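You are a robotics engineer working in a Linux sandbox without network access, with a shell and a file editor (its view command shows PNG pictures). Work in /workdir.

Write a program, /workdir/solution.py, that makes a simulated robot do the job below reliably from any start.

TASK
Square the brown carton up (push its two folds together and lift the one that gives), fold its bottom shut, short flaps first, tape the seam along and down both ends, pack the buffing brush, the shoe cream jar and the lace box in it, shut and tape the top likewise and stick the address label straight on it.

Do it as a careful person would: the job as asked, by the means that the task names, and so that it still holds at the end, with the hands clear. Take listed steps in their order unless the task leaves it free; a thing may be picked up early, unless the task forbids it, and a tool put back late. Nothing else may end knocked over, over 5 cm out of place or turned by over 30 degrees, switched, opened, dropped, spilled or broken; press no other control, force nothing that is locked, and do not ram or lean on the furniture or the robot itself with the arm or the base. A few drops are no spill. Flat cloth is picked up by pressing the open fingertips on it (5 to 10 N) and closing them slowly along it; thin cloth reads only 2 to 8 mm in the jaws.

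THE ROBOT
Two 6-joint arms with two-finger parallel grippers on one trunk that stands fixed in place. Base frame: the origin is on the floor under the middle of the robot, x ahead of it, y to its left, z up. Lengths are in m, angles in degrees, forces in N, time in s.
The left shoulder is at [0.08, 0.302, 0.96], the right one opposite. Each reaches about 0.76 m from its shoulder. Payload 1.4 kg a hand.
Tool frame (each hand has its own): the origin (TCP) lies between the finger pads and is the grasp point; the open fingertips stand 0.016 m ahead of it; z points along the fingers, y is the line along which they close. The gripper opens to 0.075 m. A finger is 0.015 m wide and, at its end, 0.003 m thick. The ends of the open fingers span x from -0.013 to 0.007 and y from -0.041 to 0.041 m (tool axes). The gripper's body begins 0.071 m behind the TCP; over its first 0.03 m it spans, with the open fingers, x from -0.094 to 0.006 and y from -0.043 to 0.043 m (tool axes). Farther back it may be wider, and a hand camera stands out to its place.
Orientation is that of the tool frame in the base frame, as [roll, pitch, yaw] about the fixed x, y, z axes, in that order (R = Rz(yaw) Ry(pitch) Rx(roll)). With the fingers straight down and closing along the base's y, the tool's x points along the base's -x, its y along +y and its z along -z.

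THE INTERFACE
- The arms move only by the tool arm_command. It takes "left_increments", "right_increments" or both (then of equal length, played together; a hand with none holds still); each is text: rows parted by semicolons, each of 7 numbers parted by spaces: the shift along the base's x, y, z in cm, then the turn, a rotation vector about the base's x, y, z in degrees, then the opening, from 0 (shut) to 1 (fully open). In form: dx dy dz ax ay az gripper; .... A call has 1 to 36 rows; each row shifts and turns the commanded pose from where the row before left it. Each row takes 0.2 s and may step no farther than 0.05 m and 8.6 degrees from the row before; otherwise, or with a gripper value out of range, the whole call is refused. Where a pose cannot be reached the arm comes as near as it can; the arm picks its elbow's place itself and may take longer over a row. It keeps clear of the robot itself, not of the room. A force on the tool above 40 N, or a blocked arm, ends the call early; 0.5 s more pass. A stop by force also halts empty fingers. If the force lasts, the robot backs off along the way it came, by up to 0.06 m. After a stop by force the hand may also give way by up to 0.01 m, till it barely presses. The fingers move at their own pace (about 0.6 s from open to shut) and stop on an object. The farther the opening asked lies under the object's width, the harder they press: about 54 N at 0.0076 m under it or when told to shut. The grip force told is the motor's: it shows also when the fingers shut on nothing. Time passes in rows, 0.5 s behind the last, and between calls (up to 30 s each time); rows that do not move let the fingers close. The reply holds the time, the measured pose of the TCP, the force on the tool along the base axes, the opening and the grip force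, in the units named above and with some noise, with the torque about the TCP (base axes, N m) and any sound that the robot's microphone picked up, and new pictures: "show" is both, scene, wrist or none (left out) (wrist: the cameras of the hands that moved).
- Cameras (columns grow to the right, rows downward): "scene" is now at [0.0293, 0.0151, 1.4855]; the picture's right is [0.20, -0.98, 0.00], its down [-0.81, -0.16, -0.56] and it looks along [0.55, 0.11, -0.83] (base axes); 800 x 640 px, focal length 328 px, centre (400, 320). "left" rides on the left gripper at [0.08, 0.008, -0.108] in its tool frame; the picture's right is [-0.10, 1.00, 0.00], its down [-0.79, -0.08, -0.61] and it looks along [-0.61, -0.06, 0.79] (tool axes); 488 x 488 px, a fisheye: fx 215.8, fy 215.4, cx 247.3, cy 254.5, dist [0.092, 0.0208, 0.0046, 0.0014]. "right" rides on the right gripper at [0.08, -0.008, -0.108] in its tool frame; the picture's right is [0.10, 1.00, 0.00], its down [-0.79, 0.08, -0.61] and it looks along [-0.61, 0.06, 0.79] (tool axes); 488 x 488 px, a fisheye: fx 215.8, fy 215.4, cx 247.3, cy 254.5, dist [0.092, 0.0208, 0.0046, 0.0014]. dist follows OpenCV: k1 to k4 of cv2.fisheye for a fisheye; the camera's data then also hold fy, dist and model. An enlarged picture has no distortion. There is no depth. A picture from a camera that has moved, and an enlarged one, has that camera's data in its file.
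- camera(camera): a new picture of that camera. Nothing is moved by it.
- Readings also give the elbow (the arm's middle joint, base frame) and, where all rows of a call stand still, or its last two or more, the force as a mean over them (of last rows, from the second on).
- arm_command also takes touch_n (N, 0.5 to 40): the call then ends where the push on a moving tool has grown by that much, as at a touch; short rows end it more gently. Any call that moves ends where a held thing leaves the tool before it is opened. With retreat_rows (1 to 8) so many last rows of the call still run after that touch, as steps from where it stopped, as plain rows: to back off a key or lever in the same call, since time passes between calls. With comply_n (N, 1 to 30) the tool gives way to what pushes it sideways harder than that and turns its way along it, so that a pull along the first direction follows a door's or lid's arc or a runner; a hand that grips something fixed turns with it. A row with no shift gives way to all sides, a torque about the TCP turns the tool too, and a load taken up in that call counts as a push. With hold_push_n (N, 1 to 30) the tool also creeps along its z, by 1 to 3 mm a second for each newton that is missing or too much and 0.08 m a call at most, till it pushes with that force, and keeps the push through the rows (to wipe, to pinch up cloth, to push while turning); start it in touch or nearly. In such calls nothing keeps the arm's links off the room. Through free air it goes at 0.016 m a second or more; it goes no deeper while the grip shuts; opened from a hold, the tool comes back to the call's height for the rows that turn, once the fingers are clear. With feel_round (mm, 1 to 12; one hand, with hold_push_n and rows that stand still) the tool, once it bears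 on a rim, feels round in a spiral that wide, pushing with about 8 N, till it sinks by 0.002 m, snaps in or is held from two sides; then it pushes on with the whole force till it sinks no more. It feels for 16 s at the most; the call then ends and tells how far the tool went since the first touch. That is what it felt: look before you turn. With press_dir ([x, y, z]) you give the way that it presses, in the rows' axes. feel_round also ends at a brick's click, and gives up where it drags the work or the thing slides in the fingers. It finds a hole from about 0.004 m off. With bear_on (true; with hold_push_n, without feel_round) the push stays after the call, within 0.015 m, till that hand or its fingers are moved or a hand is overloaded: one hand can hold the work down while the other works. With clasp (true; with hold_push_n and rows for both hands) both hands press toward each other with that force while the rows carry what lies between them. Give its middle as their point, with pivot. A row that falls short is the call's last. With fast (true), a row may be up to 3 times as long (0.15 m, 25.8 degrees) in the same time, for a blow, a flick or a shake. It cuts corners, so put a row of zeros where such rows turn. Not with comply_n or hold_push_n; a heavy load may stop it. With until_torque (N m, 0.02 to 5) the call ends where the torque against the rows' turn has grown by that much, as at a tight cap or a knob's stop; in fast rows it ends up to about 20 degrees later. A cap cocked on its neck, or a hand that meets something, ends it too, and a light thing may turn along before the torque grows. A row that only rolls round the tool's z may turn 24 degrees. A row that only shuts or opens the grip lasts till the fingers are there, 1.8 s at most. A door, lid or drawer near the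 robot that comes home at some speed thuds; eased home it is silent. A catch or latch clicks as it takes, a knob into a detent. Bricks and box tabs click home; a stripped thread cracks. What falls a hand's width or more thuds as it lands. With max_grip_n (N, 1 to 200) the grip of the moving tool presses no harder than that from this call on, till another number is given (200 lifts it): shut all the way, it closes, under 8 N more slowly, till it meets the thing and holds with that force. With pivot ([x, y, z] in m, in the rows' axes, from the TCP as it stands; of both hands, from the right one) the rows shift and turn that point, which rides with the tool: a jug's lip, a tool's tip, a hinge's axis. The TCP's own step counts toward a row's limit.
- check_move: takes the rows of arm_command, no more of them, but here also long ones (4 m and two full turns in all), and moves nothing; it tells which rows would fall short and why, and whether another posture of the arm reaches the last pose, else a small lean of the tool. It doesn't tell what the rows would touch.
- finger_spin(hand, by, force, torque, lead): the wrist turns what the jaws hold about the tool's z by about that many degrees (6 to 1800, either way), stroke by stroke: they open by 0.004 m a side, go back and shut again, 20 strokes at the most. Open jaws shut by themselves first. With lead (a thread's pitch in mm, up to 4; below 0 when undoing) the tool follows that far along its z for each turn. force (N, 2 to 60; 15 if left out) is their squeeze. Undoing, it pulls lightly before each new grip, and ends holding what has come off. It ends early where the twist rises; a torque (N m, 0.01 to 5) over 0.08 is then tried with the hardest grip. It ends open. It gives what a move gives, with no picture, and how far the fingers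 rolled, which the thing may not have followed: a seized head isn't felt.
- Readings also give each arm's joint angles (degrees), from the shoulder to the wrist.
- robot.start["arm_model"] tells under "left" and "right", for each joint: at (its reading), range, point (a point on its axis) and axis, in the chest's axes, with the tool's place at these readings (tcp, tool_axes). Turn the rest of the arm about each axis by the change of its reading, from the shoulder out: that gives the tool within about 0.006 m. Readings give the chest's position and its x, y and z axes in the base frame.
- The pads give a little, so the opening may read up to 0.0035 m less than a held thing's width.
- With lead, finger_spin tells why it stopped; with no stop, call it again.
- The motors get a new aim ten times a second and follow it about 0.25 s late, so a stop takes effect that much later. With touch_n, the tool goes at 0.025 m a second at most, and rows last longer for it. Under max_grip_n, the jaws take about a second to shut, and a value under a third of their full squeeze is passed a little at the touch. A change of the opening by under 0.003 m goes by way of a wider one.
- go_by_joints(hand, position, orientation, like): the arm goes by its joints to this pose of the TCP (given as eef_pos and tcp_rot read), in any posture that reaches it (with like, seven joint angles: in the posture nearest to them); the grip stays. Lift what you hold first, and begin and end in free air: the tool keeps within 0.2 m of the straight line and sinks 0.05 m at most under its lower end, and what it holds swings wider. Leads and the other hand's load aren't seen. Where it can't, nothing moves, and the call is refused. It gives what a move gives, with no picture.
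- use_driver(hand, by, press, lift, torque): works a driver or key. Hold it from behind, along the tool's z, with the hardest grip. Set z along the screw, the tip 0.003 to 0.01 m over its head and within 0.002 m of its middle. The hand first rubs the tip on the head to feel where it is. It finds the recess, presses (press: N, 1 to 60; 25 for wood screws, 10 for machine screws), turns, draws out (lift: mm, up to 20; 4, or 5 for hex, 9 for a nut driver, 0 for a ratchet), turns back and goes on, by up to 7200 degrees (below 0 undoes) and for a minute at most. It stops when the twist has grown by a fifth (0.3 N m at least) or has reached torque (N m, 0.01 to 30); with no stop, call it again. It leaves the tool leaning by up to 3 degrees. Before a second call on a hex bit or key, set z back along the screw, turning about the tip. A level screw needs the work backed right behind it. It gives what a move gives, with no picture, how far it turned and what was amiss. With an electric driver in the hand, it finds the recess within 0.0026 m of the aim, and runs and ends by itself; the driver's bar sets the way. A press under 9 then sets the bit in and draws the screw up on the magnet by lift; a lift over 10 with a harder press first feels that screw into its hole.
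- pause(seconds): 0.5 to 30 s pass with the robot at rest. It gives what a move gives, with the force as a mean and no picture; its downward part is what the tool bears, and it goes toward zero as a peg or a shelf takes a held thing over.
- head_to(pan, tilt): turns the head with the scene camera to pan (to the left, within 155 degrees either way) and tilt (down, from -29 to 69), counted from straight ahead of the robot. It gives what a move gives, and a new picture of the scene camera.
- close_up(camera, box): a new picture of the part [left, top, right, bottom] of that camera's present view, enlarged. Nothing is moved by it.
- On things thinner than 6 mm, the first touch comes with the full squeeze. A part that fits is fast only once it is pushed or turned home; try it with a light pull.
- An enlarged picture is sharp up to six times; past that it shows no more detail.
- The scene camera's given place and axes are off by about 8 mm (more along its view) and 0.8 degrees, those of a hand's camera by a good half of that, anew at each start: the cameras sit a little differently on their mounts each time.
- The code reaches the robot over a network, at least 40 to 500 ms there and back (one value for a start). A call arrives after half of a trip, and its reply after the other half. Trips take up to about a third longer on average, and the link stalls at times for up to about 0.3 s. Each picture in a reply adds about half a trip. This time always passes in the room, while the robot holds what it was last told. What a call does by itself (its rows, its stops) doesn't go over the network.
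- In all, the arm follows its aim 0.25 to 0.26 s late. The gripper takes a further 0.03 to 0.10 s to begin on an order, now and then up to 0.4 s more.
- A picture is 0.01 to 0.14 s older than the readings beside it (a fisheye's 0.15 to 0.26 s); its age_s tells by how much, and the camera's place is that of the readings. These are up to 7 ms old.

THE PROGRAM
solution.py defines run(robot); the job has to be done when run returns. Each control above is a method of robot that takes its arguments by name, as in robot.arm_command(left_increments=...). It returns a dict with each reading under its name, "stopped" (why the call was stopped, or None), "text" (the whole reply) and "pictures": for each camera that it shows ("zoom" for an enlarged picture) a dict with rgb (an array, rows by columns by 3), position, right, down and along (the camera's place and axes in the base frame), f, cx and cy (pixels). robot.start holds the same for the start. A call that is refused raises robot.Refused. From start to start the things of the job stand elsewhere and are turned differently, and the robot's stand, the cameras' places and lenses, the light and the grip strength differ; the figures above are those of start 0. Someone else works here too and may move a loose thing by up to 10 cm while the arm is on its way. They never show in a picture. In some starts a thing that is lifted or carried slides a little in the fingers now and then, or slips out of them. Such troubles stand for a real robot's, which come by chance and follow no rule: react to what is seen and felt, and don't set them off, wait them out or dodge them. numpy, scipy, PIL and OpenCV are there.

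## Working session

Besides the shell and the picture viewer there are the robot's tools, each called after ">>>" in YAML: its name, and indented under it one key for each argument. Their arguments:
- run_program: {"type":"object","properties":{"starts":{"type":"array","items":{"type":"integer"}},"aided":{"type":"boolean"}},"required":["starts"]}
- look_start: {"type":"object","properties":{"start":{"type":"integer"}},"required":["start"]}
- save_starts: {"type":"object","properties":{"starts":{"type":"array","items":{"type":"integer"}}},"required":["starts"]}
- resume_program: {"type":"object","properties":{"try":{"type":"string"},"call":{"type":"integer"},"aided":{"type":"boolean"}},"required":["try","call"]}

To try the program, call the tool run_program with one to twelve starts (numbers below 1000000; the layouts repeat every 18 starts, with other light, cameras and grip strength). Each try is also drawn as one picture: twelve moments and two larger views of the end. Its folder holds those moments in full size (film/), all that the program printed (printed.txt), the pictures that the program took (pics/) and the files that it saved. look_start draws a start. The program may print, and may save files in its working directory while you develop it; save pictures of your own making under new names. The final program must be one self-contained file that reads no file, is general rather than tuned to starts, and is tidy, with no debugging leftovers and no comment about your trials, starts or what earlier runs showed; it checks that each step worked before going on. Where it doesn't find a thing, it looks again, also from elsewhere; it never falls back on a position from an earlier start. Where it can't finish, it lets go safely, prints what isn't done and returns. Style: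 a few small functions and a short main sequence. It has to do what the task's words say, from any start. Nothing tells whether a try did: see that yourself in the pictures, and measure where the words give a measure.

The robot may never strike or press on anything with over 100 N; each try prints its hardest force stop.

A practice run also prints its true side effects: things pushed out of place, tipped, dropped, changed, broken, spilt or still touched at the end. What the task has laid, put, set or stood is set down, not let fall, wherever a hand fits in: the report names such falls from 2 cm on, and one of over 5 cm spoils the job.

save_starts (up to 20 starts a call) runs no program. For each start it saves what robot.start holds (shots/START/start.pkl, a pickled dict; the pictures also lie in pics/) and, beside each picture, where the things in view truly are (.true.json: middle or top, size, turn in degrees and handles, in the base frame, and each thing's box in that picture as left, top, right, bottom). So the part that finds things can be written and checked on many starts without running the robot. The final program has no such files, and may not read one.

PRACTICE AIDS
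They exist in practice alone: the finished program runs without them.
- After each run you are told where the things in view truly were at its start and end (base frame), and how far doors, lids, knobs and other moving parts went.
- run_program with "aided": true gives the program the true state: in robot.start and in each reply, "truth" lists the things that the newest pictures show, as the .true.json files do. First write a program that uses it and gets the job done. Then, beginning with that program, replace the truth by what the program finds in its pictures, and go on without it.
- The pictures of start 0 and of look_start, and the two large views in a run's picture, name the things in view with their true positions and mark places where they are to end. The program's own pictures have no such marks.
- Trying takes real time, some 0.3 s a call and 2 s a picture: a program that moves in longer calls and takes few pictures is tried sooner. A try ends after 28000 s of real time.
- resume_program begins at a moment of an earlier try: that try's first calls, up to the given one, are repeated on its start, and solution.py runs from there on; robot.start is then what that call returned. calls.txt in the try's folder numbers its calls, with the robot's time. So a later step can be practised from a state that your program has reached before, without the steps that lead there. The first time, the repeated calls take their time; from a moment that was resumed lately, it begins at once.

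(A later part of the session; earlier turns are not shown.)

```bash
cd /workdir; cat src/30* src/40*
```

```text
# ---------------------------------------------------------------- finding things

def block(length, width, low, high, x=0, y=0):
    return np.array(list(product(x + length * vec(-0.5, 0, 0.5), y + width * vec(-0.5, 0, 0.5),
                                 (low, high))))


def disc(radius, low, high, x=0, y=0):
    return np.array([(x + radius * cos(a), y + radius * sin(a), z)
                     for a in range(0, 360, 15) for z in (low, high)])


class Place(namedtuple('Place', 'x y yaw z', defaults=[0])):
    """Level axes on the table, or z above it."""

    @property
    def axes(self):
        return rot(Z, self.yaw)

    def placed(self, points):
        return vec(self.x, self.y, TABLE + self.z) + points @ self.axes.T

    def at(self, x=0, y=0, z=0):
        return self.placed(vec(x, y, z))

    def own(self, points):
        return (points - self.at()) @ self.axes

    def towards(self, other, t):
        return Place(*mix(vec(*self), vec(*other), t))

    def near(self, other, distance, degrees):
        return norm(self.own(other.at())[:2]) < distance and abs(self.yaw - other.yaw) < degrees


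@dataclass(eq=False)
class Thing:
    name: str
    colour: str
    period: int         # it looks the same after a turn by so much
    parts: list         # convex, and all of that colour
    bulk: list          # blocks that hold all of it
    ground: str = 'table'       # the colour round the parts


FLAT = Thing('flat carton', 'card', 180, [block(0.254, 0.366, 0.004, 0.0125)],
             [block(0.254, 0.37, 0, 0.0125)])
BRUSH = Thing('buffing brush', 'card', 180, [block(0.117, 0.039, 0.018, 0.033)],
              [block(0.12, 0.042, 0, 0.034)])
JAR = Thing('shoe cream jar', 'lid', 10, [disc(0.0255, 0.028, 0.041)],
            [block(0.048, 0.048, 0, 0.041)])
LACES = Thing('lace box', 'yellow', 180, [block(0.085, 0.045, 0, 0.024)],
              [block(0.085, 0.045, 0, 0.024)])
LABEL = Thing('address label', 'white', 180, [block(0.114, 0.076, 0.075, 0.075)],
              [block(0.118, 0.12, 0, 0.075, 0.026), block(0.114, 0.076, 0.07, 0.075)], 'grey')
GUN = Thing('tape gun', 'red', 360, [disc(0.0365, 0.0555, 0.0555, 0.037, 0.0095),
                                     block(0.128, 0.019, 0.014, 0.044, -0.086, -0.018)],
            [block(0.108, 0.108, 0, 0.058, 0.037, 0.0085), block(0.13, 0.024, 0, 0.046, -0.087, -0.018),
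             block(0.08, 0.06, 0, 0.058, 0.115, -0.035)])

HALF_LENGTH, HALF_WIDTH = 0.1136, 0.0785        # of the carton's outside
LONG_HINGE, SHORT_HINGE, FLAP = 0.0765, 0.1117, 0.0765
OPEN_END, SHUT_END = 0.127, 0.055               # how far these are from the walls' middle
SPRUNG = 53                                     # the fold of a long flap that was shut and let go
BOTTOM_UP, UPRIGHT = 0.1765, 0.1025             # how high the upper hinges then are


def lying(far_end, lean):
    """The carton on its side, open towards the robot, its short walls leaning to the left."""
    body = block(OPEN_END + far_end, 2 * HALF_LENGTH, 0, 2 * HALF_WIDTH, (far_end - OPEN_END) / 2)
    return [body + np.outer(body[:, 2], vec(0, sin(lean), cos(lean) - 1)) - Y * HALF_WIDTH * sin(lean)]


def standing(hinge, *folds):
    """The standing carton with its near, far, right and left upper flap folded in so far."""
    parts = [block(2 * HALF_WIDTH, 2 * HALF_LENGTH, 0, hinge + 0.002)]
    for fold, turn in zip(folds, (0, 180, 90, 270)):
        out, half = (SHORT_HINGE, LONG_HINGE) if turn % 180 else (LONG_HINGE, SHORT_HINGE)
        flap = block(0.004, 2 * half, 0, FLAP) @ rot(Y, fold).T + vec(-out, 0, hinge)
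        parts.append(flap @ rot(Z, turn).T)
    return parts


def table_blue(view):
    r, g, b = cv2.split(np.float32(view.rgb))
    bluish = (b > 1.15 * r) & (b > 1.02 * g) & (g > 1.05 * r) & (g > 40)
    require(bluish.sum() > 500, 'the table is not in view')
    return np.median(view.rgb[bluish], 0)


def filled(outlines, shape):
    mask = np.zeros(shape, np.uint8)
    for outline in outlines:
        cv2.fillConvexPoly(mask, cv2.convexHull(np.int32(outline * 16)), 1, shift=4)
    return mask


def climb(score, start, steps, rounds=5):
    """Goes uphill from the start, one number or two at a time, in ever shorter steps."""
    x, best = vec(*start), score(vec(*start))
    single = np.diag(steps)[np.flatnonzero(steps)]
    moves = [*single, *(a + s * b for i, a in enumerate(single[:3]) for b in single[:i]
                        for s in (1, -1))]
    for scale in 0.5 ** np.arange(rounds):
        better = True
        while better:
            better = False
            for move, sign in product(moves, (scale, -scale)):
                while (value := score(x + sign * move)) > best:
                    x, best, better = x + sign * move, value, True
    return x


class Sight:
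    """The colours in a view, with the table's blue as the measure of the light."""

    def __init__(self, view, blue=None):
        self.view = view
        blue = table_blue(view) if blue is None else blue
        rgb = cv2.GaussianBlur(view.rgb, (0, 0), 0.8)
        balanced = np.float32(rgb * vec(0.8, 1, 1.2) / blue)
        hue, sat, value = cv2.split(cv2.cvtColor(balanced, cv2.COLOR_RGB2HSV))
        hue = wrap(hue - 60) + 60
        table = (hue > 170) & (sat > 0.12) & (value > 0.4) & (rgb.min(2) < 225)
        white = (sat < 0.25) & (value > 1.4) & ~table
        card = (hue > 22) & (hue < 48) & (sat > 0.2) & (sat < 0.6) & (value > 0.25)
        tape = (hue > 20) & (hue < 42) & (sat > 0.58)
        red = (abs(hue) < 11) & (sat > 0.35)
        masks = dict(table=table, white=white, card=card, tape=tape, red=red, carton=card | tape,
                     grey=(sat < 0.25) & ~white & ~table,
                     lid=(hue > 9) & (hue < 26) & (sat > 0.17),
                     yellow=(hue > 39) & (hue < 70) & (sat > 0.2) | white)
        self.masks = {name: np.float32(mask) for name, mask in masks.items()}

    def table_top(self):
        """A mask of the table top with all that is on it."""
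        blue = cv2.erode(np.uint8(self.masks['table']), np.ones((7, 7)))
        patches = cv2.connectedComponents(blue)[1]
        sizes = np.bincount(patches[patches > 0], minlength=2)
        large = np.argwhere((sizes > 0.1 * sizes.max())[patches])[:, ::-1]
        require(len(large), 'the table is not in view')
        return np.float32(cv2.dilate(filled([large], blue.shape), np.ones((7, 7))))

    def from_above(self, image, height, cell=0.004):
        """An image redrawn as the plan of a level plane, and the place of each cell."""
        x, y = np.meshgrid(np.arange(0.1, 0.9, cell), np.arange(-0.75, 0.75, cell), indexing='ij')
        points = np.dstack([x, y, np.full_like(x, TABLE + height)])
        pixels = np.float32(self.view.project(points))
        pixels[(points - self.view.position) @ self.view.axes[:, 2] < 0.02] = -1
        return cv2.remap(image, pixels, None, cv2.INTER_LINEAR), points

    def table_edges(self):
        """The x of the table's near edge and the y of its right and its left edge."""
        plan, points = self.from_above(self.table_top(), 0)
        x, y = points[plan > 0.5][:, :2].T
        beside = y[abs(x - 0.48) < 0.02]
        return x[abs(y) < 0.2].min() + 0.008, beside.min(), beside.max()

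    def search(self, thing, around=None, cell=0.004):
        """Where the thing's outline best matches a patch of its colour that stands alone."""
        evidence = self.masks[thing.colour] * self.table_top() - 0.8 * self.masks[thing.ground]
        plan, points = self.from_above(evidence, np.mean([p[:, 2].max() for p in thing.parts]), cell)
        likely = 1 if around is None else norm(around.own(points)[..., :2]) < 0.2
        reach = int(norm(np.vstack(thing.parts)[:, :2]).max() / cell) + 6
        found = []
        for yaw in range(-thing.period // 2, thing.period // 2, 10):
            outlines = [(part @ rot(Z, yaw).T)[:, 1::-1] / cell + reach for part in thing.parts]
            inside = filled(outlines, (2 * reach + 1,) * 2)
            rim = cv2.dilate(inside, np.ones((9, 9))) - cv2.dilate(inside, np.ones((3, 3)))
            kernel = inside / inside.sum() - 0.7 * rim / rim.sum()
            score = likely * cv2.filter2D(plan, -1, kernel, borderType=cv2.BORDER_CONSTANT)
            found.append((score.max(), Place(*points.reshape(-1, 3)[score.argmax(), :2], yaw)))
        return max(found)[1]

    def covered(self, image, parts):
        """The sum of an image over the outline of convex parts, and that outline's area."""
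        outlines = [self.view.project(part) for part in parts]
        corners = np.vstack(outlines)
        low, high = np.int32(np.clip([corners.min(0), corners.max(0) + 2], 0, self.view.size))
        patch = image[low[1]:high[1], low[0]:high[0]]
        if not patch.size:
            return 0, 1
        mask = filled([outline - low for outline in outlines], patch.shape)
        area = cv2.countNonZero(mask)
        return cv2.mean(patch, mask)[0] * area, max(area, 1)

    def share(self, colour, parts):
        return np.divide(*self.covered(self.masks[colour], parts))

    def spill(self, colour, parts):
        """The share of a colour in a band round the outline of the parts."""
        middle = np.vstack(parts).mean(0)
        outer, inner = (self.covered(self.masks[colour], [mix(middle, part, scale) for part in parts])
                        for scale in (1.3, 1.08))
        return (outer[0] - inner[0]) / max(outer[1] - inner[1], 1)

    def fit(self, colour, shape, starts, steps, spread=np.inf):
        """The numbers for which a shape covers most of its colour and least of the table."""
        evidence = self.masks[colour] - 0.2 - 0.6 * self.masks['table']
        weight = 0.004 * self.covered(evidence, shape(vec(*starts[0])))[1]

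        def score(x, start=None):
            stray = 0 if start is None else np.sum(((x - start) / spread) ** 2)
            return self.covered(evidence, shape(x))[0] - weight * stray

        return max((climb(lambda x: score(x, start), start, steps) for start in starts), key=score)

    def locate(self, thing, around=None):
        """The thing's place, or None if it doesn't show."""
        def shape(x):
            return [Place(*x).placed(part) for part in thing.parts]

        x = self.fit(thing.colour, shape, [self.search(thing, around)[:3]], (0.006, 0.006, 4))
        if self.share(thing.colour, shape(x)) < 0.65 or self.share('table', shape(x)) > 0.1:
            return None
        return Place(x[0], x[1], wrap(x[2], thing.period))


# ---------------------------------------------------------------- the state of the job

HOLDING_FOLD, LIFTING_FOLD = rot(X, -28) @ DOWN, rot(X, 20) @ DOWN      # in the flat carton's axes


class Job:
    """The robot, and what it knows of the table and the things on it."""

    def __init__(self, robot):
        self.places, self.homes, self.held = {}, {}, {}
        self.bot = Bot(robot, self.places)
        self.blue = None
        self.front = self.right_edge = self.left_edge = None
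        self.gun_stand = self.flat_spot = self.turning_spot = None
        self.carton = None          # at the height of its upper hinges, if it stands
        self.turns = 0              # how many quarter turns it has been tipped
        self.folds = [0, 0, 0, 0]

    def sight(self, point, radius):
        return Sight(self.bot.look(point, radius), self.blue)

    def free_hands(self):
        return [hand for hand, arm in self.bot.arms.items()
                if hand not in self.held and not arm.push.any()]

    def whole_table(self):
        """A sight of all the table, with the free hands out of the way."""
        free = self.free_hands()
        for posture in (READY, ASIDE):
            self.bot.travel(**{hand: posture for hand in free})
        sight = self.sight(vec(0.45, 0, TABLE), 0.62)
        self.bot.travel(**{hand: READY for hand in free})
        return sight

    def find(self, thing, last=None):
        """Looks for a thing where it was, then all over the table, and then from the hands."""
        last = last or self.places.get(thing)
        place = last and self.sight(last.at(), 0.25).locate(thing, last)
        place = place or self.whole_table().locate(thing)
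        for hand in self.free_hands():
            place = place or Sight(self.bot.look_from(hand)).locate(thing)
        require(place, f'the {thing.name} is not to be found')
        self.places[thing] = place
        return place

    def carton_parts(self, x):
        if self.turns % 2:
            parts = standing(self.carton.z, *x[3:])
        else:
            parts = lying(SHUT_END if self.turns else OPEN_END, x[3])
        return [Place(*x[:3]).placed(part) for part in parts]

    def see_carton(self):
        """Finds the carton anew. Gives the sight, and how far it leans or its flaps are folded."""
        sprung = [[*np.minimum(self.folds[:2], SPRUNG), *self.folds[2:]]] * (max(self.folds) == 90)
        guesses = {0: ([0], [-45], [-80]), 2: ([0],)}.get(self.turns, [*sprung, self.folds])
        starts = [(*self.carton[:2], self.carton.yaw + turn, *angles)
                  for angles in guesses for turn in (0, -25, 25)]
        steps = (0.012, 0.012, 4, *(4 * (vec(*guesses[0]) < 60)))
        spread = (0.1, 0.1, 30, *((6,) * 4 if self.turns % 2 else (40,)))
        for radius in (0.2, 0.32):
            sight = self.sight(self.carton._replace(z=0.09).at(), radius)
            x = sight.fit('carton', self.carton_parts, starts, steps, spread)
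            parts = self.carton_parts(x)
            if (sight.share('carton', parts) > 0.35 and sight.share('table', parts) < 0.05
                    and sight.spill('carton', parts) < 0.25 and self.carton.near(Place(*x[:3]), 0.15, 60)):
                self.carton = Place(*x[:3], self.carton.z)
                return sight, x[3:]
        raise Failed('the carton does not look as it should')

    def ease(self, hand, waypoints, but=None):
        """The least room at the waypoints: for the joints in degrees, for the hand in 2 mm."""
        least, others = 30, {thing: at for thing, at in self.places.items() if thing is not but}
        for w in waypoints:
            p = w['p'] - w['R'] @ w.get('at', TCP)
            least = min(least, margin(hand, p, w['R']))
            if least > 0:
                balls = hand_balls(hand, p, w['R'], w.get('grip', 1))
                gap = min(clearance(balls, others), *(balls[:, 2] - balls[:, 3] - TABLE + 0.015))
                least = min(least, np.logaddexp(0, 500 * gap))
        return least


def survey(job):
    """Calibrates the robot and finds all things."""
    job.places.clear()
    bot = job.bot = Bot(job.bot.robot, job.places)
    points = calibrate(bot)
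    job.blue = table_blue(bot.overview)
    flat = job.sight(vec(0.45, 0, TABLE), 0.45).locate(FLAT)
    require(flat, 'the flat carton is not to be found')
    own = flat.own(points) - Z * FLAT.bulk[0][:, 2].max()
    on_flat = (abs(own) < (0.12, 0.18, 0.025)).all(1)
    if on_flat.sum() > 10:
        rise = -np.median(own[on_flat, 2])
        correct(bot, dict(scene=np.r_[bot.overview.axes[2] * rise, 0, 0, 0],
                          **{hand: np.r_[np.zeros(14), rise] for hand in SIDE}))
    sight = job.sight(vec(0.45, 0, TABLE), 0.62)
    job.front, job.right_edge, job.left_edge = sight.table_edges()
    for thing in (FLAT, GUN, JAR, BRUSH, LACES, LABEL):
        job.find(thing, sight.locate(thing))
    plan(job)
    bot.travel(READY, READY)


def plan(job):
    """Picks the spots where the gun waits, the carton is squared up and it is turned over."""
    x = max(0.36, job.front + 0.10)
    job.gun_stand = Place(0.495, max(job.right_edge + 0.075, -0.48), -105)
    job.turning_spot = Place(x, -0.045, 0)

    def gap(flat):
        p = flat.at(-0.01, 0.21, 0.002) - flat.axes @ HOLDING_FOLD @ TIP
        balls = hand_balls('left', p, flat.axes @ HOLDING_FOLD, 0)
        return min(clearance(balls, {LABEL: job.places[LABEL]}), 0.012)

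    job.flat_spot = max((Place(x, max(y, job.gun_stand.y + 0.385), yaw) for yaw in (0, 4, 8, 12)
                         for y in (-0.05, -0.065, -0.08, -0.095)), key=gap)


# ---------------------------------------------------------------- picking and placing

# The tool's place and axes in the thing's axes, the thing's width there, its weight and the squeeze.
Grasp = namedtuple('Grasp', 'hand p R width weight squeeze')
HOVER = 0.095


def holding(grasp, place, up=0, grip=None):
    return to(place.placed(grasp.p) + Z * up, place.axes @ grasp.R, grip, at=TCP)


def opened(grasp, room=0.026):
    return min((grasp.width + room) / OPENING, 1)


def easiest(job, thing, grasps, *places):
    """The grasp that leaves most room at these places, and how much."""
    rated = [(job.ease(g.hand, [holding(g, place, up, opened(g)) for place in places
                                for up in (0, HOVER)], but=thing), g) for g in grasps]
    return max(rated, key=lambda pair: min(pair[0], 12))[::-1]


def look_down(job, hand, thing):
    """Where the camera of the hand that hovers over a thing sees it, if it does."""
    job.bot.settle(hand)
    job.bot.pause(0.5)
    return Sight(job.bot.look_from(hand)).locate(thing, job.places[thing])


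def hover(job, thing, grasps, goals):
    """Brings an open hand over a thing that may be moved meanwhile. Gives the grasp and the place."""
    bot, confirmed = job.bot, False
    for _ in range(5):
        expected = job.places[thing]
        grasp, ease = easiest(job, thing, grasps, expected, *goals)
        require(ease > 0, f'the {thing.name} is out of reach')
        bot.travel(**{grasp.hand: holding(grasp, expected, HOVER, opened(grasp))})
        bot.move(grasp.hand, holding(grasp, expected, 0.06))
        place = look_down(job, grasp.hand, thing) or (confirmed and expected)
        if place:
            place = place._replace(yaw=expected.yaw + wrap(place.yaw - expected.yaw, thing.period))
            job.places[thing] = place
            if place.near(expected, 0.015, 10):
                return grasp, place
        bot.move(grasp.hand, holding(grasp, expected, HOVER))
        confirmed = not place and norm(job.find(thing).at() - expected.at()) < 0.015
    raise Failed(f'the {thing.name} does not stay where it is')


def take(job, thing, grasp, place):
    """Closes the hovering hand on a thing and lifts it."""
    bot, hand, arm = job.bot, grasp.hand, job.bot.arms[grasp.hand]
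    bot.move(hand, holding(grasp, place, 0.045), holding(grasp, place), speed=0.08)
    bot.settle(hand)
    bot.move(hand, to(grip=0), max_grip_n=grasp.squeeze)
    bot.pause(0.6)
    require(abs(arm.gap - grasp.width) < 0.006, f'the {thing.name} is not between the fingers')
    job.homes.setdefault(thing, place)
    job.held[hand] = thing, grasp
    arm.load = grasp.weight, grasp.R.T @ (vec(0.02 * (thing is GUN), 0, 0.025) - grasp.p)
    bot.move(hand, holding(grasp, place, HOVER), speed=0.1)
    check_hold(job, hand)


def pick(job, thing, grasps, *goals):
    """Takes a thing up from the table, by a grasp that also suits the places where it is to go."""
    for _ in range(4):
        grasp, place = hover(job, thing, grasps, goals)
        try:
            take(job, thing, grasp, place)
            return grasp
        except Failed as failure:
            print(f'Trouble: {failure}.')
            job.held.pop(grasp.hand, None)
            job.bot.arms[grasp.hand].load = None
            job.bot.move(grasp.hand, to(grip=opened(grasp)), max_grip_n=200)
            job.bot.move(grasp.hand, holding(grasp, place, HOVER))
            if 'reach' in str(failure):
                grasps = [other for other in grasps if other is not grasp] or grasps
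    raise Failed(f'the {thing.name} cannot be picked up')


def check_hold(job, hand):
    thing, grasp = job.held[hand]
    require(job.bot.arms[hand].gap > grasp.width / 2, f'the {thing.name} has slipped out')


def release(job, hand, room):
    grasp = job.held.pop(hand)[1]
    job.bot.arms[hand].load = None
    job.bot.move(hand, to(grip=opened(grasp, room), push=FREE), max_grip_n=200)


def put(job, hand, place):
    """Sets the held thing down on the table."""
    bot, (thing, grasp) = job.bot, job.held[hand]
    bot.move(hand, holding(grasp, place, HOVER), holding(grasp, place, 0.02))
    bot.settle(hand)
    check_hold(job, hand)
    bot.arms[hand].load = None
    bot.move(hand, holding(grasp, place, -0.002), speed=0.04)
    job.places[thing] = place
    release(job, hand, 0.026)
    bot.move(hand, holding(grasp, place, HOVER), speed=0.12)


def shift(job, thing, grasps, goal):
    put(job, pick(job, thing, grasps, goal).hand, goal)


def gun_grasp(way, tilt):
    """On the gun's handle, with the hand's camera towards the roll (1) or away from it (-1)."""
    return Grasp('right', vec(-0.047, -0.018, 0.027), frame(vec(sin(tilt), 0, -cos(tilt)), X * way),
                 0.022, 3.5, 200)


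CARRYING, TAPING = gun_grasp(-1, 15), gun_grasp(1, 10)


def slanted(hand, pitch, roll=0):
    """Tool axes that point down and close across the carton, leaning away from its walls."""
    return rot(Y, -roll) @ rot(X, -SIDE[hand] * pitch) @ frame(-Z, Y * SIDE[hand])


# Where the hand lets go in the carton, how it leans, and where and how wide it holds the thing.
Berth = namedtuple('Berth', 'hand x y pitch roll along height width')
BERTHS = {BRUSH: Berth('left', 0.043, 0, 0, 22, 0, 0.021, 0.042),
          JAR: Berth('right', -0.008, 0.022, 12, 0, 0, 0.024, 0.05),
          LACES: Berth('left', -0.008, -0.035, 20, 0, 0.023, 0.021, 0.045)}


def grasps_of(thing, *styles):
    """The grasps for packing a thing, or those with these leans and places along it."""
    b = BERTHS[thing]
    turns = range(0, 360, 20) if thing is JAR else (90, 270)
    return [Grasp(b.hand, rot(Z, turn) @ vec(0, along * (thing is not JAR), b.height),
                  rot(Z, turn) @ slanted(b.hand, pitch), b.width, 0.7, 20)
            for pitch, along in styles or [(b.pitch, b.along)] for turn in turns]


def room_for(job, thing, place):
    """How far a thing at that place is from the work, the table's edges and the other things."""
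    outline = place.placed(thing.bulk[0])
    x, y = outline[:, :2].T
    gaps = [abs(y) - 0.3, distance(outline, job.gun_stand, GUN.bulk) - 0.01]
    if place != job.places[thing]:
        gaps += [x - job.front - 0.01, y - job.right_edge - 0.01, job.left_edge - 0.01 - y]
        gaps += [distance(outline, at, other.bulk) - 0.01 for other, at in job.places.items()
                 if other is not thing]
    return np.min(gaps)


def make_room(job, thing):
    """Moves a thing to a free spot if it lies where the carton or the gun will need to be."""
    here = job.places[thing]
    if room_for(job, thing, here) >= 0 and easiest(job, thing, grasps_of(thing), here)[1] > 3:
        return
    styles = product((0, 20, -20), (0, 0.03, -0.03))
    eases = [easiest(job, thing, [grasp], here) for grasp in grasps_of(thing, *styles)]
    grasps = [grasp for grasp, ease in eases if ease >= min(max(e for _, e in eases), 6)]
    turns = (0,) if thing is JAR else (-60, -30, 0, 30, 60, 90)
    spots = [Place(x, y * SIDE[BERTHS[thing].hand], here.yaw + turn) for x, y, turn in product(
        np.arange(0.25, 0.6, 0.015), np.arange(0.33, 0.64, 0.015), turns)]
    rated = sorted((min(room_for(job, thing, spot), 0.025) - 0.05 * norm(spot.at() - here.at()),
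                    spot) for spot in spots)
    for _, spot in rated[::-1]:
        if room_for(job, thing, spot) > -0.008 and all(
                easiest(job, thing, some, spot)[1] > 6 for some in (grasps_of(thing), grasps)):
            return shift(job, thing, grasps, spot)
    raise Failed(f'there is no free spot for the {thing.name}')


def move_gun(job, goal):
    shift(job, GUN, [CARRYING], goal)
    job.bot.travel(right=READY)
    require(job.find(GUN).near(goal, 0.02, 10), 'the tape gun is not where it was put')


def pack(job, thing):
    """Lays a thing on the floor of the upright carton."""
    bot, b = job.bot, BERTHS[thing]
    hand, arm = b.hand, bot.arms[b.hand]
    pick(job, thing, grasps_of(thing))
    job.see_carton()

    def at(x, y, z, pitch, roll):
        return to(job.carton._replace(z=z).at(x, y), job.carton.axes @ slanted(hand, pitch, roll))

    floor = 0.0077 + b.height + 0.004 * (b.roll > 0)
    way = [at(-0.01, 0, 0.225, b.pitch + 18, 22),
           at(0.4 * b.x, 0.5 * b.y, 0.16, b.pitch + 6, 10 + 0.3 * b.roll),
           at(0.8 * b.x, b.y, 0.11, b.pitch, 0.7 * b.roll),
           at(b.x, b.y, floor + 0.02, b.pitch, b.roll)]
    beside = to(vec(0.36, 0.24 * SIDE[hand], 0.97), way[0]['R'])
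    bot.travel(**{hand: beside})
    bot.move(hand, way[0])
    bot.settle(hand)
    check_hold(job, hand)
    bot.move(hand, *way[1:], speed=0.08)
    bot.settle(hand)
    bot.move(hand, at(b.x, b.y, floor - 0.003, b.pitch, b.roll), speed=0.04)
    require(arm.lag()[2] > -0.015, f'the {thing.name} does not get down to the floor')
    del job.places[thing]
    release(job, hand, 0.008)
    bot.move(hand, *way[::-1], beside, speed=0.1)
    bot.travel(**{hand: READY})
```

```bash
cd /workdir; cat src/50*
```

```text
# ---------------------------------------------------------------- squaring up and turning over

WALL_RISE = 0.15        # from the hinge of the flat carton's right wall to its fold


def see_flat(job):
    """The flat carton's place, with its printed panel on the right."""
    flat = job.find(FLAT)
    view = job.sight(flat.at(), 0.25).view
    band = np.array(list(product(np.linspace(-0.012, 0.012, 7), np.linspace(0.06, 0.16, 40), [0.012])))
    pixels = [np.int32(np.clip(view.project(flat.placed(band * (1, side, 1))), 0, vec(*view.size) - 1))
              for side in (-1, 1)]
    right, left = (np.subtract(*np.percentile(view.rgb[v, u, 0], (60, 10))) for u, v in map(np.transpose, pixels))
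    return flat._replace(yaw=wrap(flat.yaw + 180 * (left > right)))


def drag_flat(job):
    """Brings the flat carton to its spot, in strokes of both hands."""
    bot, goal = job.bot, job.flat_spot
    for _ in range(12):
        flat = see_flat(job)
        if flat.near(goal, 0.012, 4):
            return flat
        turn, move = np.clip(goal.yaw - flat.yaw, -25, 25), goal.at() - flat.at()
        middle = Place(min(flat.x, 0.47), flat.y, -turn / 2, 0.012)

        def pose(hand, t, up, press=0, pull=0):
            start = middle.at(y=0.1 * SIDE[hand])
            path = [flat.at() + move * s + rot(Z, turn * s) @ (start - flat.at()) for s in (0, t, 1)]
            return to(path[1] + Z * up, rot(Z, turn * (t - 0.5)) @ aim(-90 * SIDE[hand], 70), 1,
                      pull * unit(path[2] - path[0]) - Z * press, at=TIP)

        bot.travel(*(pose(hand, 0, 0.07) for hand in SIDE))
        bot.together(pose, (0, 0.01))
        bot.settle()
        bot.together(pose, (0, 0), (0, 0, 4), (0.1, 0, 4, 1.5), (1, 0, 4, 1.5), (1, 0), speed=0.06,
                     spin=20)
        bot.together(pose, (1, 0.07))
        bot.travel(READY, READY)
    raise Failed('the flat carton cannot be brought to its spot')


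def take_folds(bot, carton, angle):
    """Sets a finger against each outer fold of the carton, whose right wall has risen so far."""
    left, right, along = bot.left, bot.right, carton.axes[:, 1]
    out = 0.122 + 0.075 * cos(angle) + 0.0036 * sin(angle)
    held, lifted = carton.at(-0.01, out), carton.at(-0.01, -out, max(WALL_RISE * sin(angle) - 0.008, 0))
    bot.travel(to(held + Z * 0.1, carton.axes @ HOLDING_FOLD, 0, at=TIP),
               to(lifted + Z * 0.07, carton.axes @ LIFTING_FOLD, 1, at=TIP, finger=-1))
    bot.go(to(held + Z * 0.025), to(lifted + Z * 0.02))
    bot.settle()
    bot.go(to(held - Z * 0.005), to(lifted - Z * 0.012 * (angle == 0)), speed=0.04)
    require(left.now()[2] < TABLE + 0.012, 'the left hand does not get down beside the carton')
    bot.go(to(left.now(), push=-Z * 6),
           to(vec(*lifted[:2], right.now()[2] + 0.0088 * (angle == 0))), speed=0.05)
    bot.settle('right', tries=3, within=0.0008)
    bot.go(right=to(right.p + along * 0.045), speed=0.03)
    require(angle or norm(left.now() - right.now()) > 0.35, 'the fingers do not catch the folds')


def crack(bot, along):
    """Pushes the two folds together and lifts the right one, which then gives."""
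    left, right = bot.left, bot.right
    bot.go(to(left.now(), push=-Z * 6 - along * 18), to(right.now(), push=along * 24))
    span = norm(left.now() - right.now())
    bot.go(right=to(right.now() + Z * 0.045 + along * 0.006), speed=0.03)
    require(0.34 < norm(left.now() - right.now()) < span - 0.004, 'the carton does not open')


def swing(bot, along):
    """Raises the lifted wall upright, and well beyond so that it stays."""
    left, right = bot.left, bot.right
    start = np.degrees(np.arcsin(min((right.now()[2] - TABLE - 0.0045) / WALL_RISE, 1)))

    def out(angle):
        return sin(angle) * Z - cos(angle) * along

    def arc(angle):
        inwards = np.interp(angle, (27, 40, 55, 70, 90), (14, 8, 6, 4, 2))
        return to(hinge + WALL_RISE * out(angle), push=3 * out(angle + 90) - inwards * out(angle))

    hinge = right.now() - WALL_RISE * out(start)
    bot.go(to(push=-Z * 6 - along * 8), arc(start), speed=0.05)
    bot.go(to(push=-Z * 6 - along * 4), [arc(angle) for angle in np.linspace(start, 90, 7)[1:]],
           speed=0.06)
    bot.go(right=to(right.p - Z * 0.024, push=along * 1.5 - Z * 4), speed=0.04)
    bot.go([to(left.now() + along * 0.02 + Z * 0.06, push=FREE), to(left.now() + along * 0.1 + Z * 0.19)],
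           speed=0.1)
    top = right.now()
    beyond = [to(top + WALL_RISE * (out(angle) - Z) - along * back, push=-Z * 3) for angle, back in (
        (105, 0), (120, 0), (130, 0.025), (145, 0.06), (130, 0.06), (115, 0.06), (100, 0.06))]
    bot.go(right=beyond[:4], speed=0.06)
    bot.go(right=beyond[4:], speed=0.06)
    bot.go(right=to(right.p + Z * 0.05 - along * 0.03, push=FREE), speed=0.06)
    bot.go(right=to(right.p - along * 0.1))


def square_up(job):
    bot = job.bot
    bot.travel(READY, READY)
    angle = 90 + job.see_carton()[1][0] if job.carton else 0
    if angle < 10:
        angle, job.carton = 0, drag_flat(job)
    along = job.carton.axes[:, 1]
    take_folds(bot, job.carton, angle)
    if angle < 20:
        crack(bot, along)
    swing(bot, along)
    bot.travel(READY, READY)
    job.carton = Place(*job.carton.at(y=0.05 * cos(angle))[:2], job.carton.yaw)
    require(abs(job.see_carton()[1][0]) < 14, 'the carton does not stay square')
    del job.places[FLAT]


def tip_over(job, turns):
    """Clasps the carton by its ends and tips it away from the robot by a quarter turn."""
    bot = job.bot
    job.see_carton()
    if job.turns == turns:
        return
    start, shut, middle = job.carton._replace(z=0), turns > 1, 0.01 * (turns < 3)

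    def pose(hand, t, up=0, out=0, clasp=0, down=0, style=None):
        s, place = SIDE[hand], start.towards(job.turning_spot, t)
        dip, inwards = style or styles[hand]
        R = place.axes @ rot(Y, 90 * (turns - 1 + t))
        height = abs(R[2, 2]) * HALF_WIDTH + max(R[2, 0] * (SHUT_END if shut else OPEN_END),
                                                 -R[2, 0] * OPEN_END)
        z = rot(Z, -s * inwards) @ X
        return to(place.at(z=height + up) + R @ vec(middle, s * (HALF_LENGTH + out), 0),
                  place.axes @ rot(Y, dip + 90 * t) @ frame(z, np.cross(z, s * Z)), 0.85,
                  -s * clasp * R[:, 1] - Z * down, at=TIP)

    away = (1, 0.06, 0.025) if turns == 3 else (1, 0.03, 0.05)
    marks = (0, 0.04, 0.05), (0,), (0.4, 0.018), (0.7, 0.018), (1, 0.018), (1, 0, 0.015), away
    styles = {hand: max(product(range(15, 60, 5), (35, 45, 55, 65)), key=lambda style: job.ease(
        hand, [pose(hand, *mark, style=style) for mark in marks])) for hand in SIDE}
    bot.travel(*(pose(hand, 0, 0.04, 0.05) for hand in SIDE))
    bot.together(pose, (0, 0, 0.025))
    bot.settle()
    bot.together(pose, (0,), (0, 0, 0, 10), speed=0.04)
    require(abs(norm(bot.left.now() - bot.right.now()) - 2 * HALF_LENGTH) < 0.025,
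            'the hands do not have the carton between them')
    bot.together(pose, *((t, 0.018, 0, 10) for t in np.linspace(0, 1, 10)), speed=0.1, spin=30)
    job.carton = job.turning_spot._replace(z={1: BOTTOM_UP, 2: 0, 3: UPRIGHT}[turns])
    job.turns, job.folds = turns, [0, 0, 0, 0]
    bot.together(pose, (1, -0.003, 0, 10), (1, -0.003, 0, 10, 2), speed=0.04)
    bot.together(pose, (1,), (1, 0.005, 0.015), away, speed=0.06)
    bot.travel(READY, READY)
    job.see_carton()


def slide(job, goal):
    """Clasps the shut carton by its ends and slides it to the goal."""
    bot = job.bot
    job.see_carton()
    start, goal = job.carton, goal._replace(z=job.carton.z)

    def pose(hand, t, out=0, clasp=0, back=0, style=None):
        s, place = SIDE[hand], start.towards(goal, t)
        inwards, dip = style or styles[hand]
        R = place.axes @ aim(-s * inwards, dip)
        return to(place.at(-0.05, s * (HALF_LENGTH + out), -0.05) - R[:, 2] * back, R, 0,
                  -s * clasp * place.axes[:, 1], at=TIP)

    marks = (0, 0.02, 0, 0.08), (0,), (0.5,), (1,), (1, 0.02, 0, 0.08)
    styles = {hand: max(product((30, 40, 50, 60), repeat=2), key=lambda style: job.ease(
        hand, [pose(hand, *mark, style=style) for mark in marks])) for hand in SIDE}
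    bot.together(pose, (0, 0.02, 0, 0.08), (0, 0.02))
    bot.settle()
    bot.together(pose, (0,), (0, 0, 5), speed=0.04)
    bot.together(pose, *((t, 0, 5) for t in np.linspace(0, 1, 5)), speed=0.08, spin=20)
    job.carton = goal
    bot.together(pose, (1,), (1, 0.02), (1, 0.02, 0, 0.08), speed=0.1)
    bot.travel(READY, READY)
    job.see_carton()
    require(job.carton.near(goal, 0.03, 10), 'the carton has not come along')


# ---------------------------------------------------------------- folding the flaps

TAPING_SPOT = Place(0.45, -0.11, 42)
RIGHT_AWAY = vec(0.35, -0.33, 1)
NEAR, FAR = -1, 1


def on_short_flap(lid, hand, fold, press=0, down=0, off=0, radius=0.052):
    """The hand's shut fingertips on the short flap of its side, which is folded in so far."""
    s = SIDE[hand]
    up, out = vec(0, -s * sin(fold), cos(fold)), vec(0, s * cos(fold), sin(fold))
    dip = np.interp(fold, (0, 60, 120), (35, 55, 72))
    return to(lid.placed(vec(0, s * SHORT_HINGE, -0.004) + up * radius + out * (0.005 + off)),
              lid.axes @ aim(-90 * s, dip), 0, -press * lid.axes @ out - Z * down, at=TIP)


def on_long_flap(lid, flap, fold, radius, along, off=0):
    return lid.placed(X * flap * LONG_HINGE + rot(Y, -flap * fold) @ vec(flap * (0.004 + off), along, radius))


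def pinching(lid, hand, flap, fold=0, back=0, grip=None, push=FREE):
    """The hand's fingers either side of a long flap, near the end on that hand's side."""
    R = lid.axes @ rot(Y, -flap * fold) @ aim(-90 * SIDE[hand], 47)
    p = on_long_flap(lid, flap, fold, 0.058, 0.068 * SIDE[hand], -0.004)
    return to(p - R[:, 2] * back, R, grip, push, at=TCP)


def crease_short_flap(job, hand):
    """Folds a short flap in for the first time, while the other hand backs the carton."""
    job.see_carton()
    bot, lid, s = job.bot, job.carton, SIDE[hand]

    def pose(who, fold, press=0, down=0, off=0):
        if who == hand:
            return on_short_flap(lid, hand, fold, press, down, off)
        return to(lid.at(0, -s * (SHORT_HINGE + 0.004 + off), -0.03), lid.axes @ aim(90 * s, 48), 0,
                  s * press * max(cos(fold), 0) * lid.axes[:, 1], at=TIP)

    bot.together(pose, (0, 0, 0, 0.04), (0, 0, 0, 0.012), spin=70)
    bot.settle()
    bot.together(pose, (0,), (5, 5.5, 2), (15, 5.5, 2), (30, 3, 2.5), (45, 2, 2), (60, 1, 2),
                 (75, 0, 2), (90, 0, 2), (100, 0, 2), speed=0.05)
    require(norm(bot.arms[hand].lag()) < 0.025, f'the {hand} short flap does not fold')
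    bot.together(pose, (90,), (70,), (50,), (30, 0, 0, 0.04), speed=0.12)
    job.folds[2 + (s > 0)] = 60


def set_short_flap(job, hand):
    """Bends a short flap deep into the carton and holds it there, so that it then stays level."""
    job.see_carton()
    bot, lid, helper = job.bot, job.carton, OTHER[hand]
    outwards = SIDE[hand] * lid.axes[:, 1]

    def pose(who, fold, press=0, radius=0.052, off=0):
        if who == hand:
            return on_short_flap(lid, hand, fold, press, 0, off, radius)
        return pinching(lid, helper, NEAR, push=outwards * press * cos(fold) - Z * 2)

    bot.go(**{hand: [pose(hand, 30, off=0.06), pose(hand, 45, off=0.01)],
              helper: [pinching(lid, helper, NEAR, 0, 0.08, 0.45), pinching(lid, helper, NEAR)]},
           spin=70)
    bot.settle()
    bot.move(helper, to(grip=0))
    bot.together(pose, (60, 1), (75, 2), (90, 2), (105, 2), (120, 2), (132, 2, 0.055),
                 (141, 3, 0.057), speed=0.05)
    require(norm(bot.arms[hand].lag()) < 0.025, f'the {hand} short flap does not bend in')
    bot.pause(25)
    bot.together(pose, (130,), (110,), (90,), (60,), (40, 0, 0.052, 0.04), speed=0.12)
    bot.move(helper, to(grip=0.45, push=FREE))
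    bot.move(helper, pinching(lid, helper, NEAR, 0, 0.09))
    job.folds[2 + (hand == 'left')] = 85


def take_long_flap(job, flap):
    bot, lid, fold = job.bot, job.carton, job.folds[flap == FAR]
    bot.go([pinching(lid, 'left', flap, fold, 0.08, 0.45), pinching(lid, 'left', flap, fold)],
           spin=70)
    bot.settle('left')
    bot.go(to(grip=0))


def crease_long_flap(job, flap, down):
    """Bends the long flap that the left hand pinches inwards, and lets it go."""
    bot, lid = job.bot, job.carton
    bot.go([pinching(lid, 'left', flap, fold, push=-Z * down) for fold in (0, 15, 30, 42)], spin=20)
    bot.go(pinching(lid, 'left', flap, 21), spin=30)
    bot.go(to(grip=0.4))
    bot.go(pinching(lid, 'left', flap, 21, 0.08), speed=0.1)
    job.folds[flap == FAR] = 19
    job.see_carton()


def bring_to_taping(job):
    """Draws the carton by its near long flap to where it is taped, and creases that flap."""
    bot = job.bot
    job.see_carton()
    start, goal = job.carton, TAPING_SPOT._replace(z=job.carton.z)
    bot.go(right=to(RIGHT_AWAY, aim(20, 60), 0, at=TIP), spin=70)
    take_long_flap(job, NEAR)
    bot.go([pinching(start.towards(goal, t), 'left', NEAR) for t in (0.33, 0.66, 1)], speed=0.08,
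           spin=20)
    bot.settle('left')
    job.carton = goal
    crease_long_flap(job, NEAR, 7)
    require(job.carton.near(goal, 0.025, 10), 'the carton has not come along')


def shut_long_flaps(job):
    """Presses both long flaps down; the left hand then keeps them shut."""
    bot, folds, fresh = job.bot, (30, 45, 60, 75, 90), job.folds[1] == 0

    def need(fold):
        return np.interp(fold, (18, 45, 60, 90), (0, 5, 6.3, 8)) * (1 if fresh else fold / 90)

    def pressing(fold, press=0, off=0, back=0):
        lid = job.carton
        return to(on_long_flap(lid, NEAR, fold, 0.058, -0.08 - back, off), lid.axes @ aim(0, 55), 0,
                  lid.axes @ rot(Y, fold) @ X * press, at=TIP)

    def hooking(fold, press=0, off=0, along=0.045):
        lid = job.carton
        return to(on_long_flap(lid, FAR, fold, 0.06, along, off), lid.axes @ aim(-90, 52), 0.44,
                  -lid.axes @ rot(Y, -fold) @ X * press, at=TIP, finger=1)

    job.see_carton()
    if fresh:
        take_long_flap(job, FAR)
    elif not job.carton.near(TAPING_SPOT, 0.03, 10):
        slide(job, TAPING_SPOT)
    bot.go(right=[to(RIGHT_AWAY, aim(20, 60), 0, at=TIP), pressing(15, 0, 0.04, 0.08),
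                  pressing(15, 0, 0.012)], spin=70)
    bot.settle('right')
    backing = [to(push=-job.carton.axes[:, 0] * 0.7 * need(fold) * cos(fold)) for fold in folds]
    job.folds[0] = 90
    bot.go(backing if fresh else None,
           [*(pressing(fold, need(fold)) for fold in folds), pressing(90, 11)], speed=0.05)
    require(job.carton.own(bot.right.now())[2] < 0.02, 'the near long flap does not shut')
    if fresh:
        crease_long_flap(job, FAR, 4)
    bot.go([hooking(15, 0, 0.012, 0.15), hooking(15, 0, 0.012)], spin=70)
    bot.settle('left')
    job.folds = [90] * 4
    bot.go([hooking(fold, need(fold)) for fold in folds], speed=0.05)
    bot.go(to(at=TIP, push=-Z * 14))
    require(job.carton.own(bot.left.now())[2] < 0.02, 'the far long flap does not shut')
    bot.go(right=[pressing(90), pressing(90, 0, 0.08), to(RIGHT_AWAY, DOWN, 1, at=TCP)], spin=70)
```

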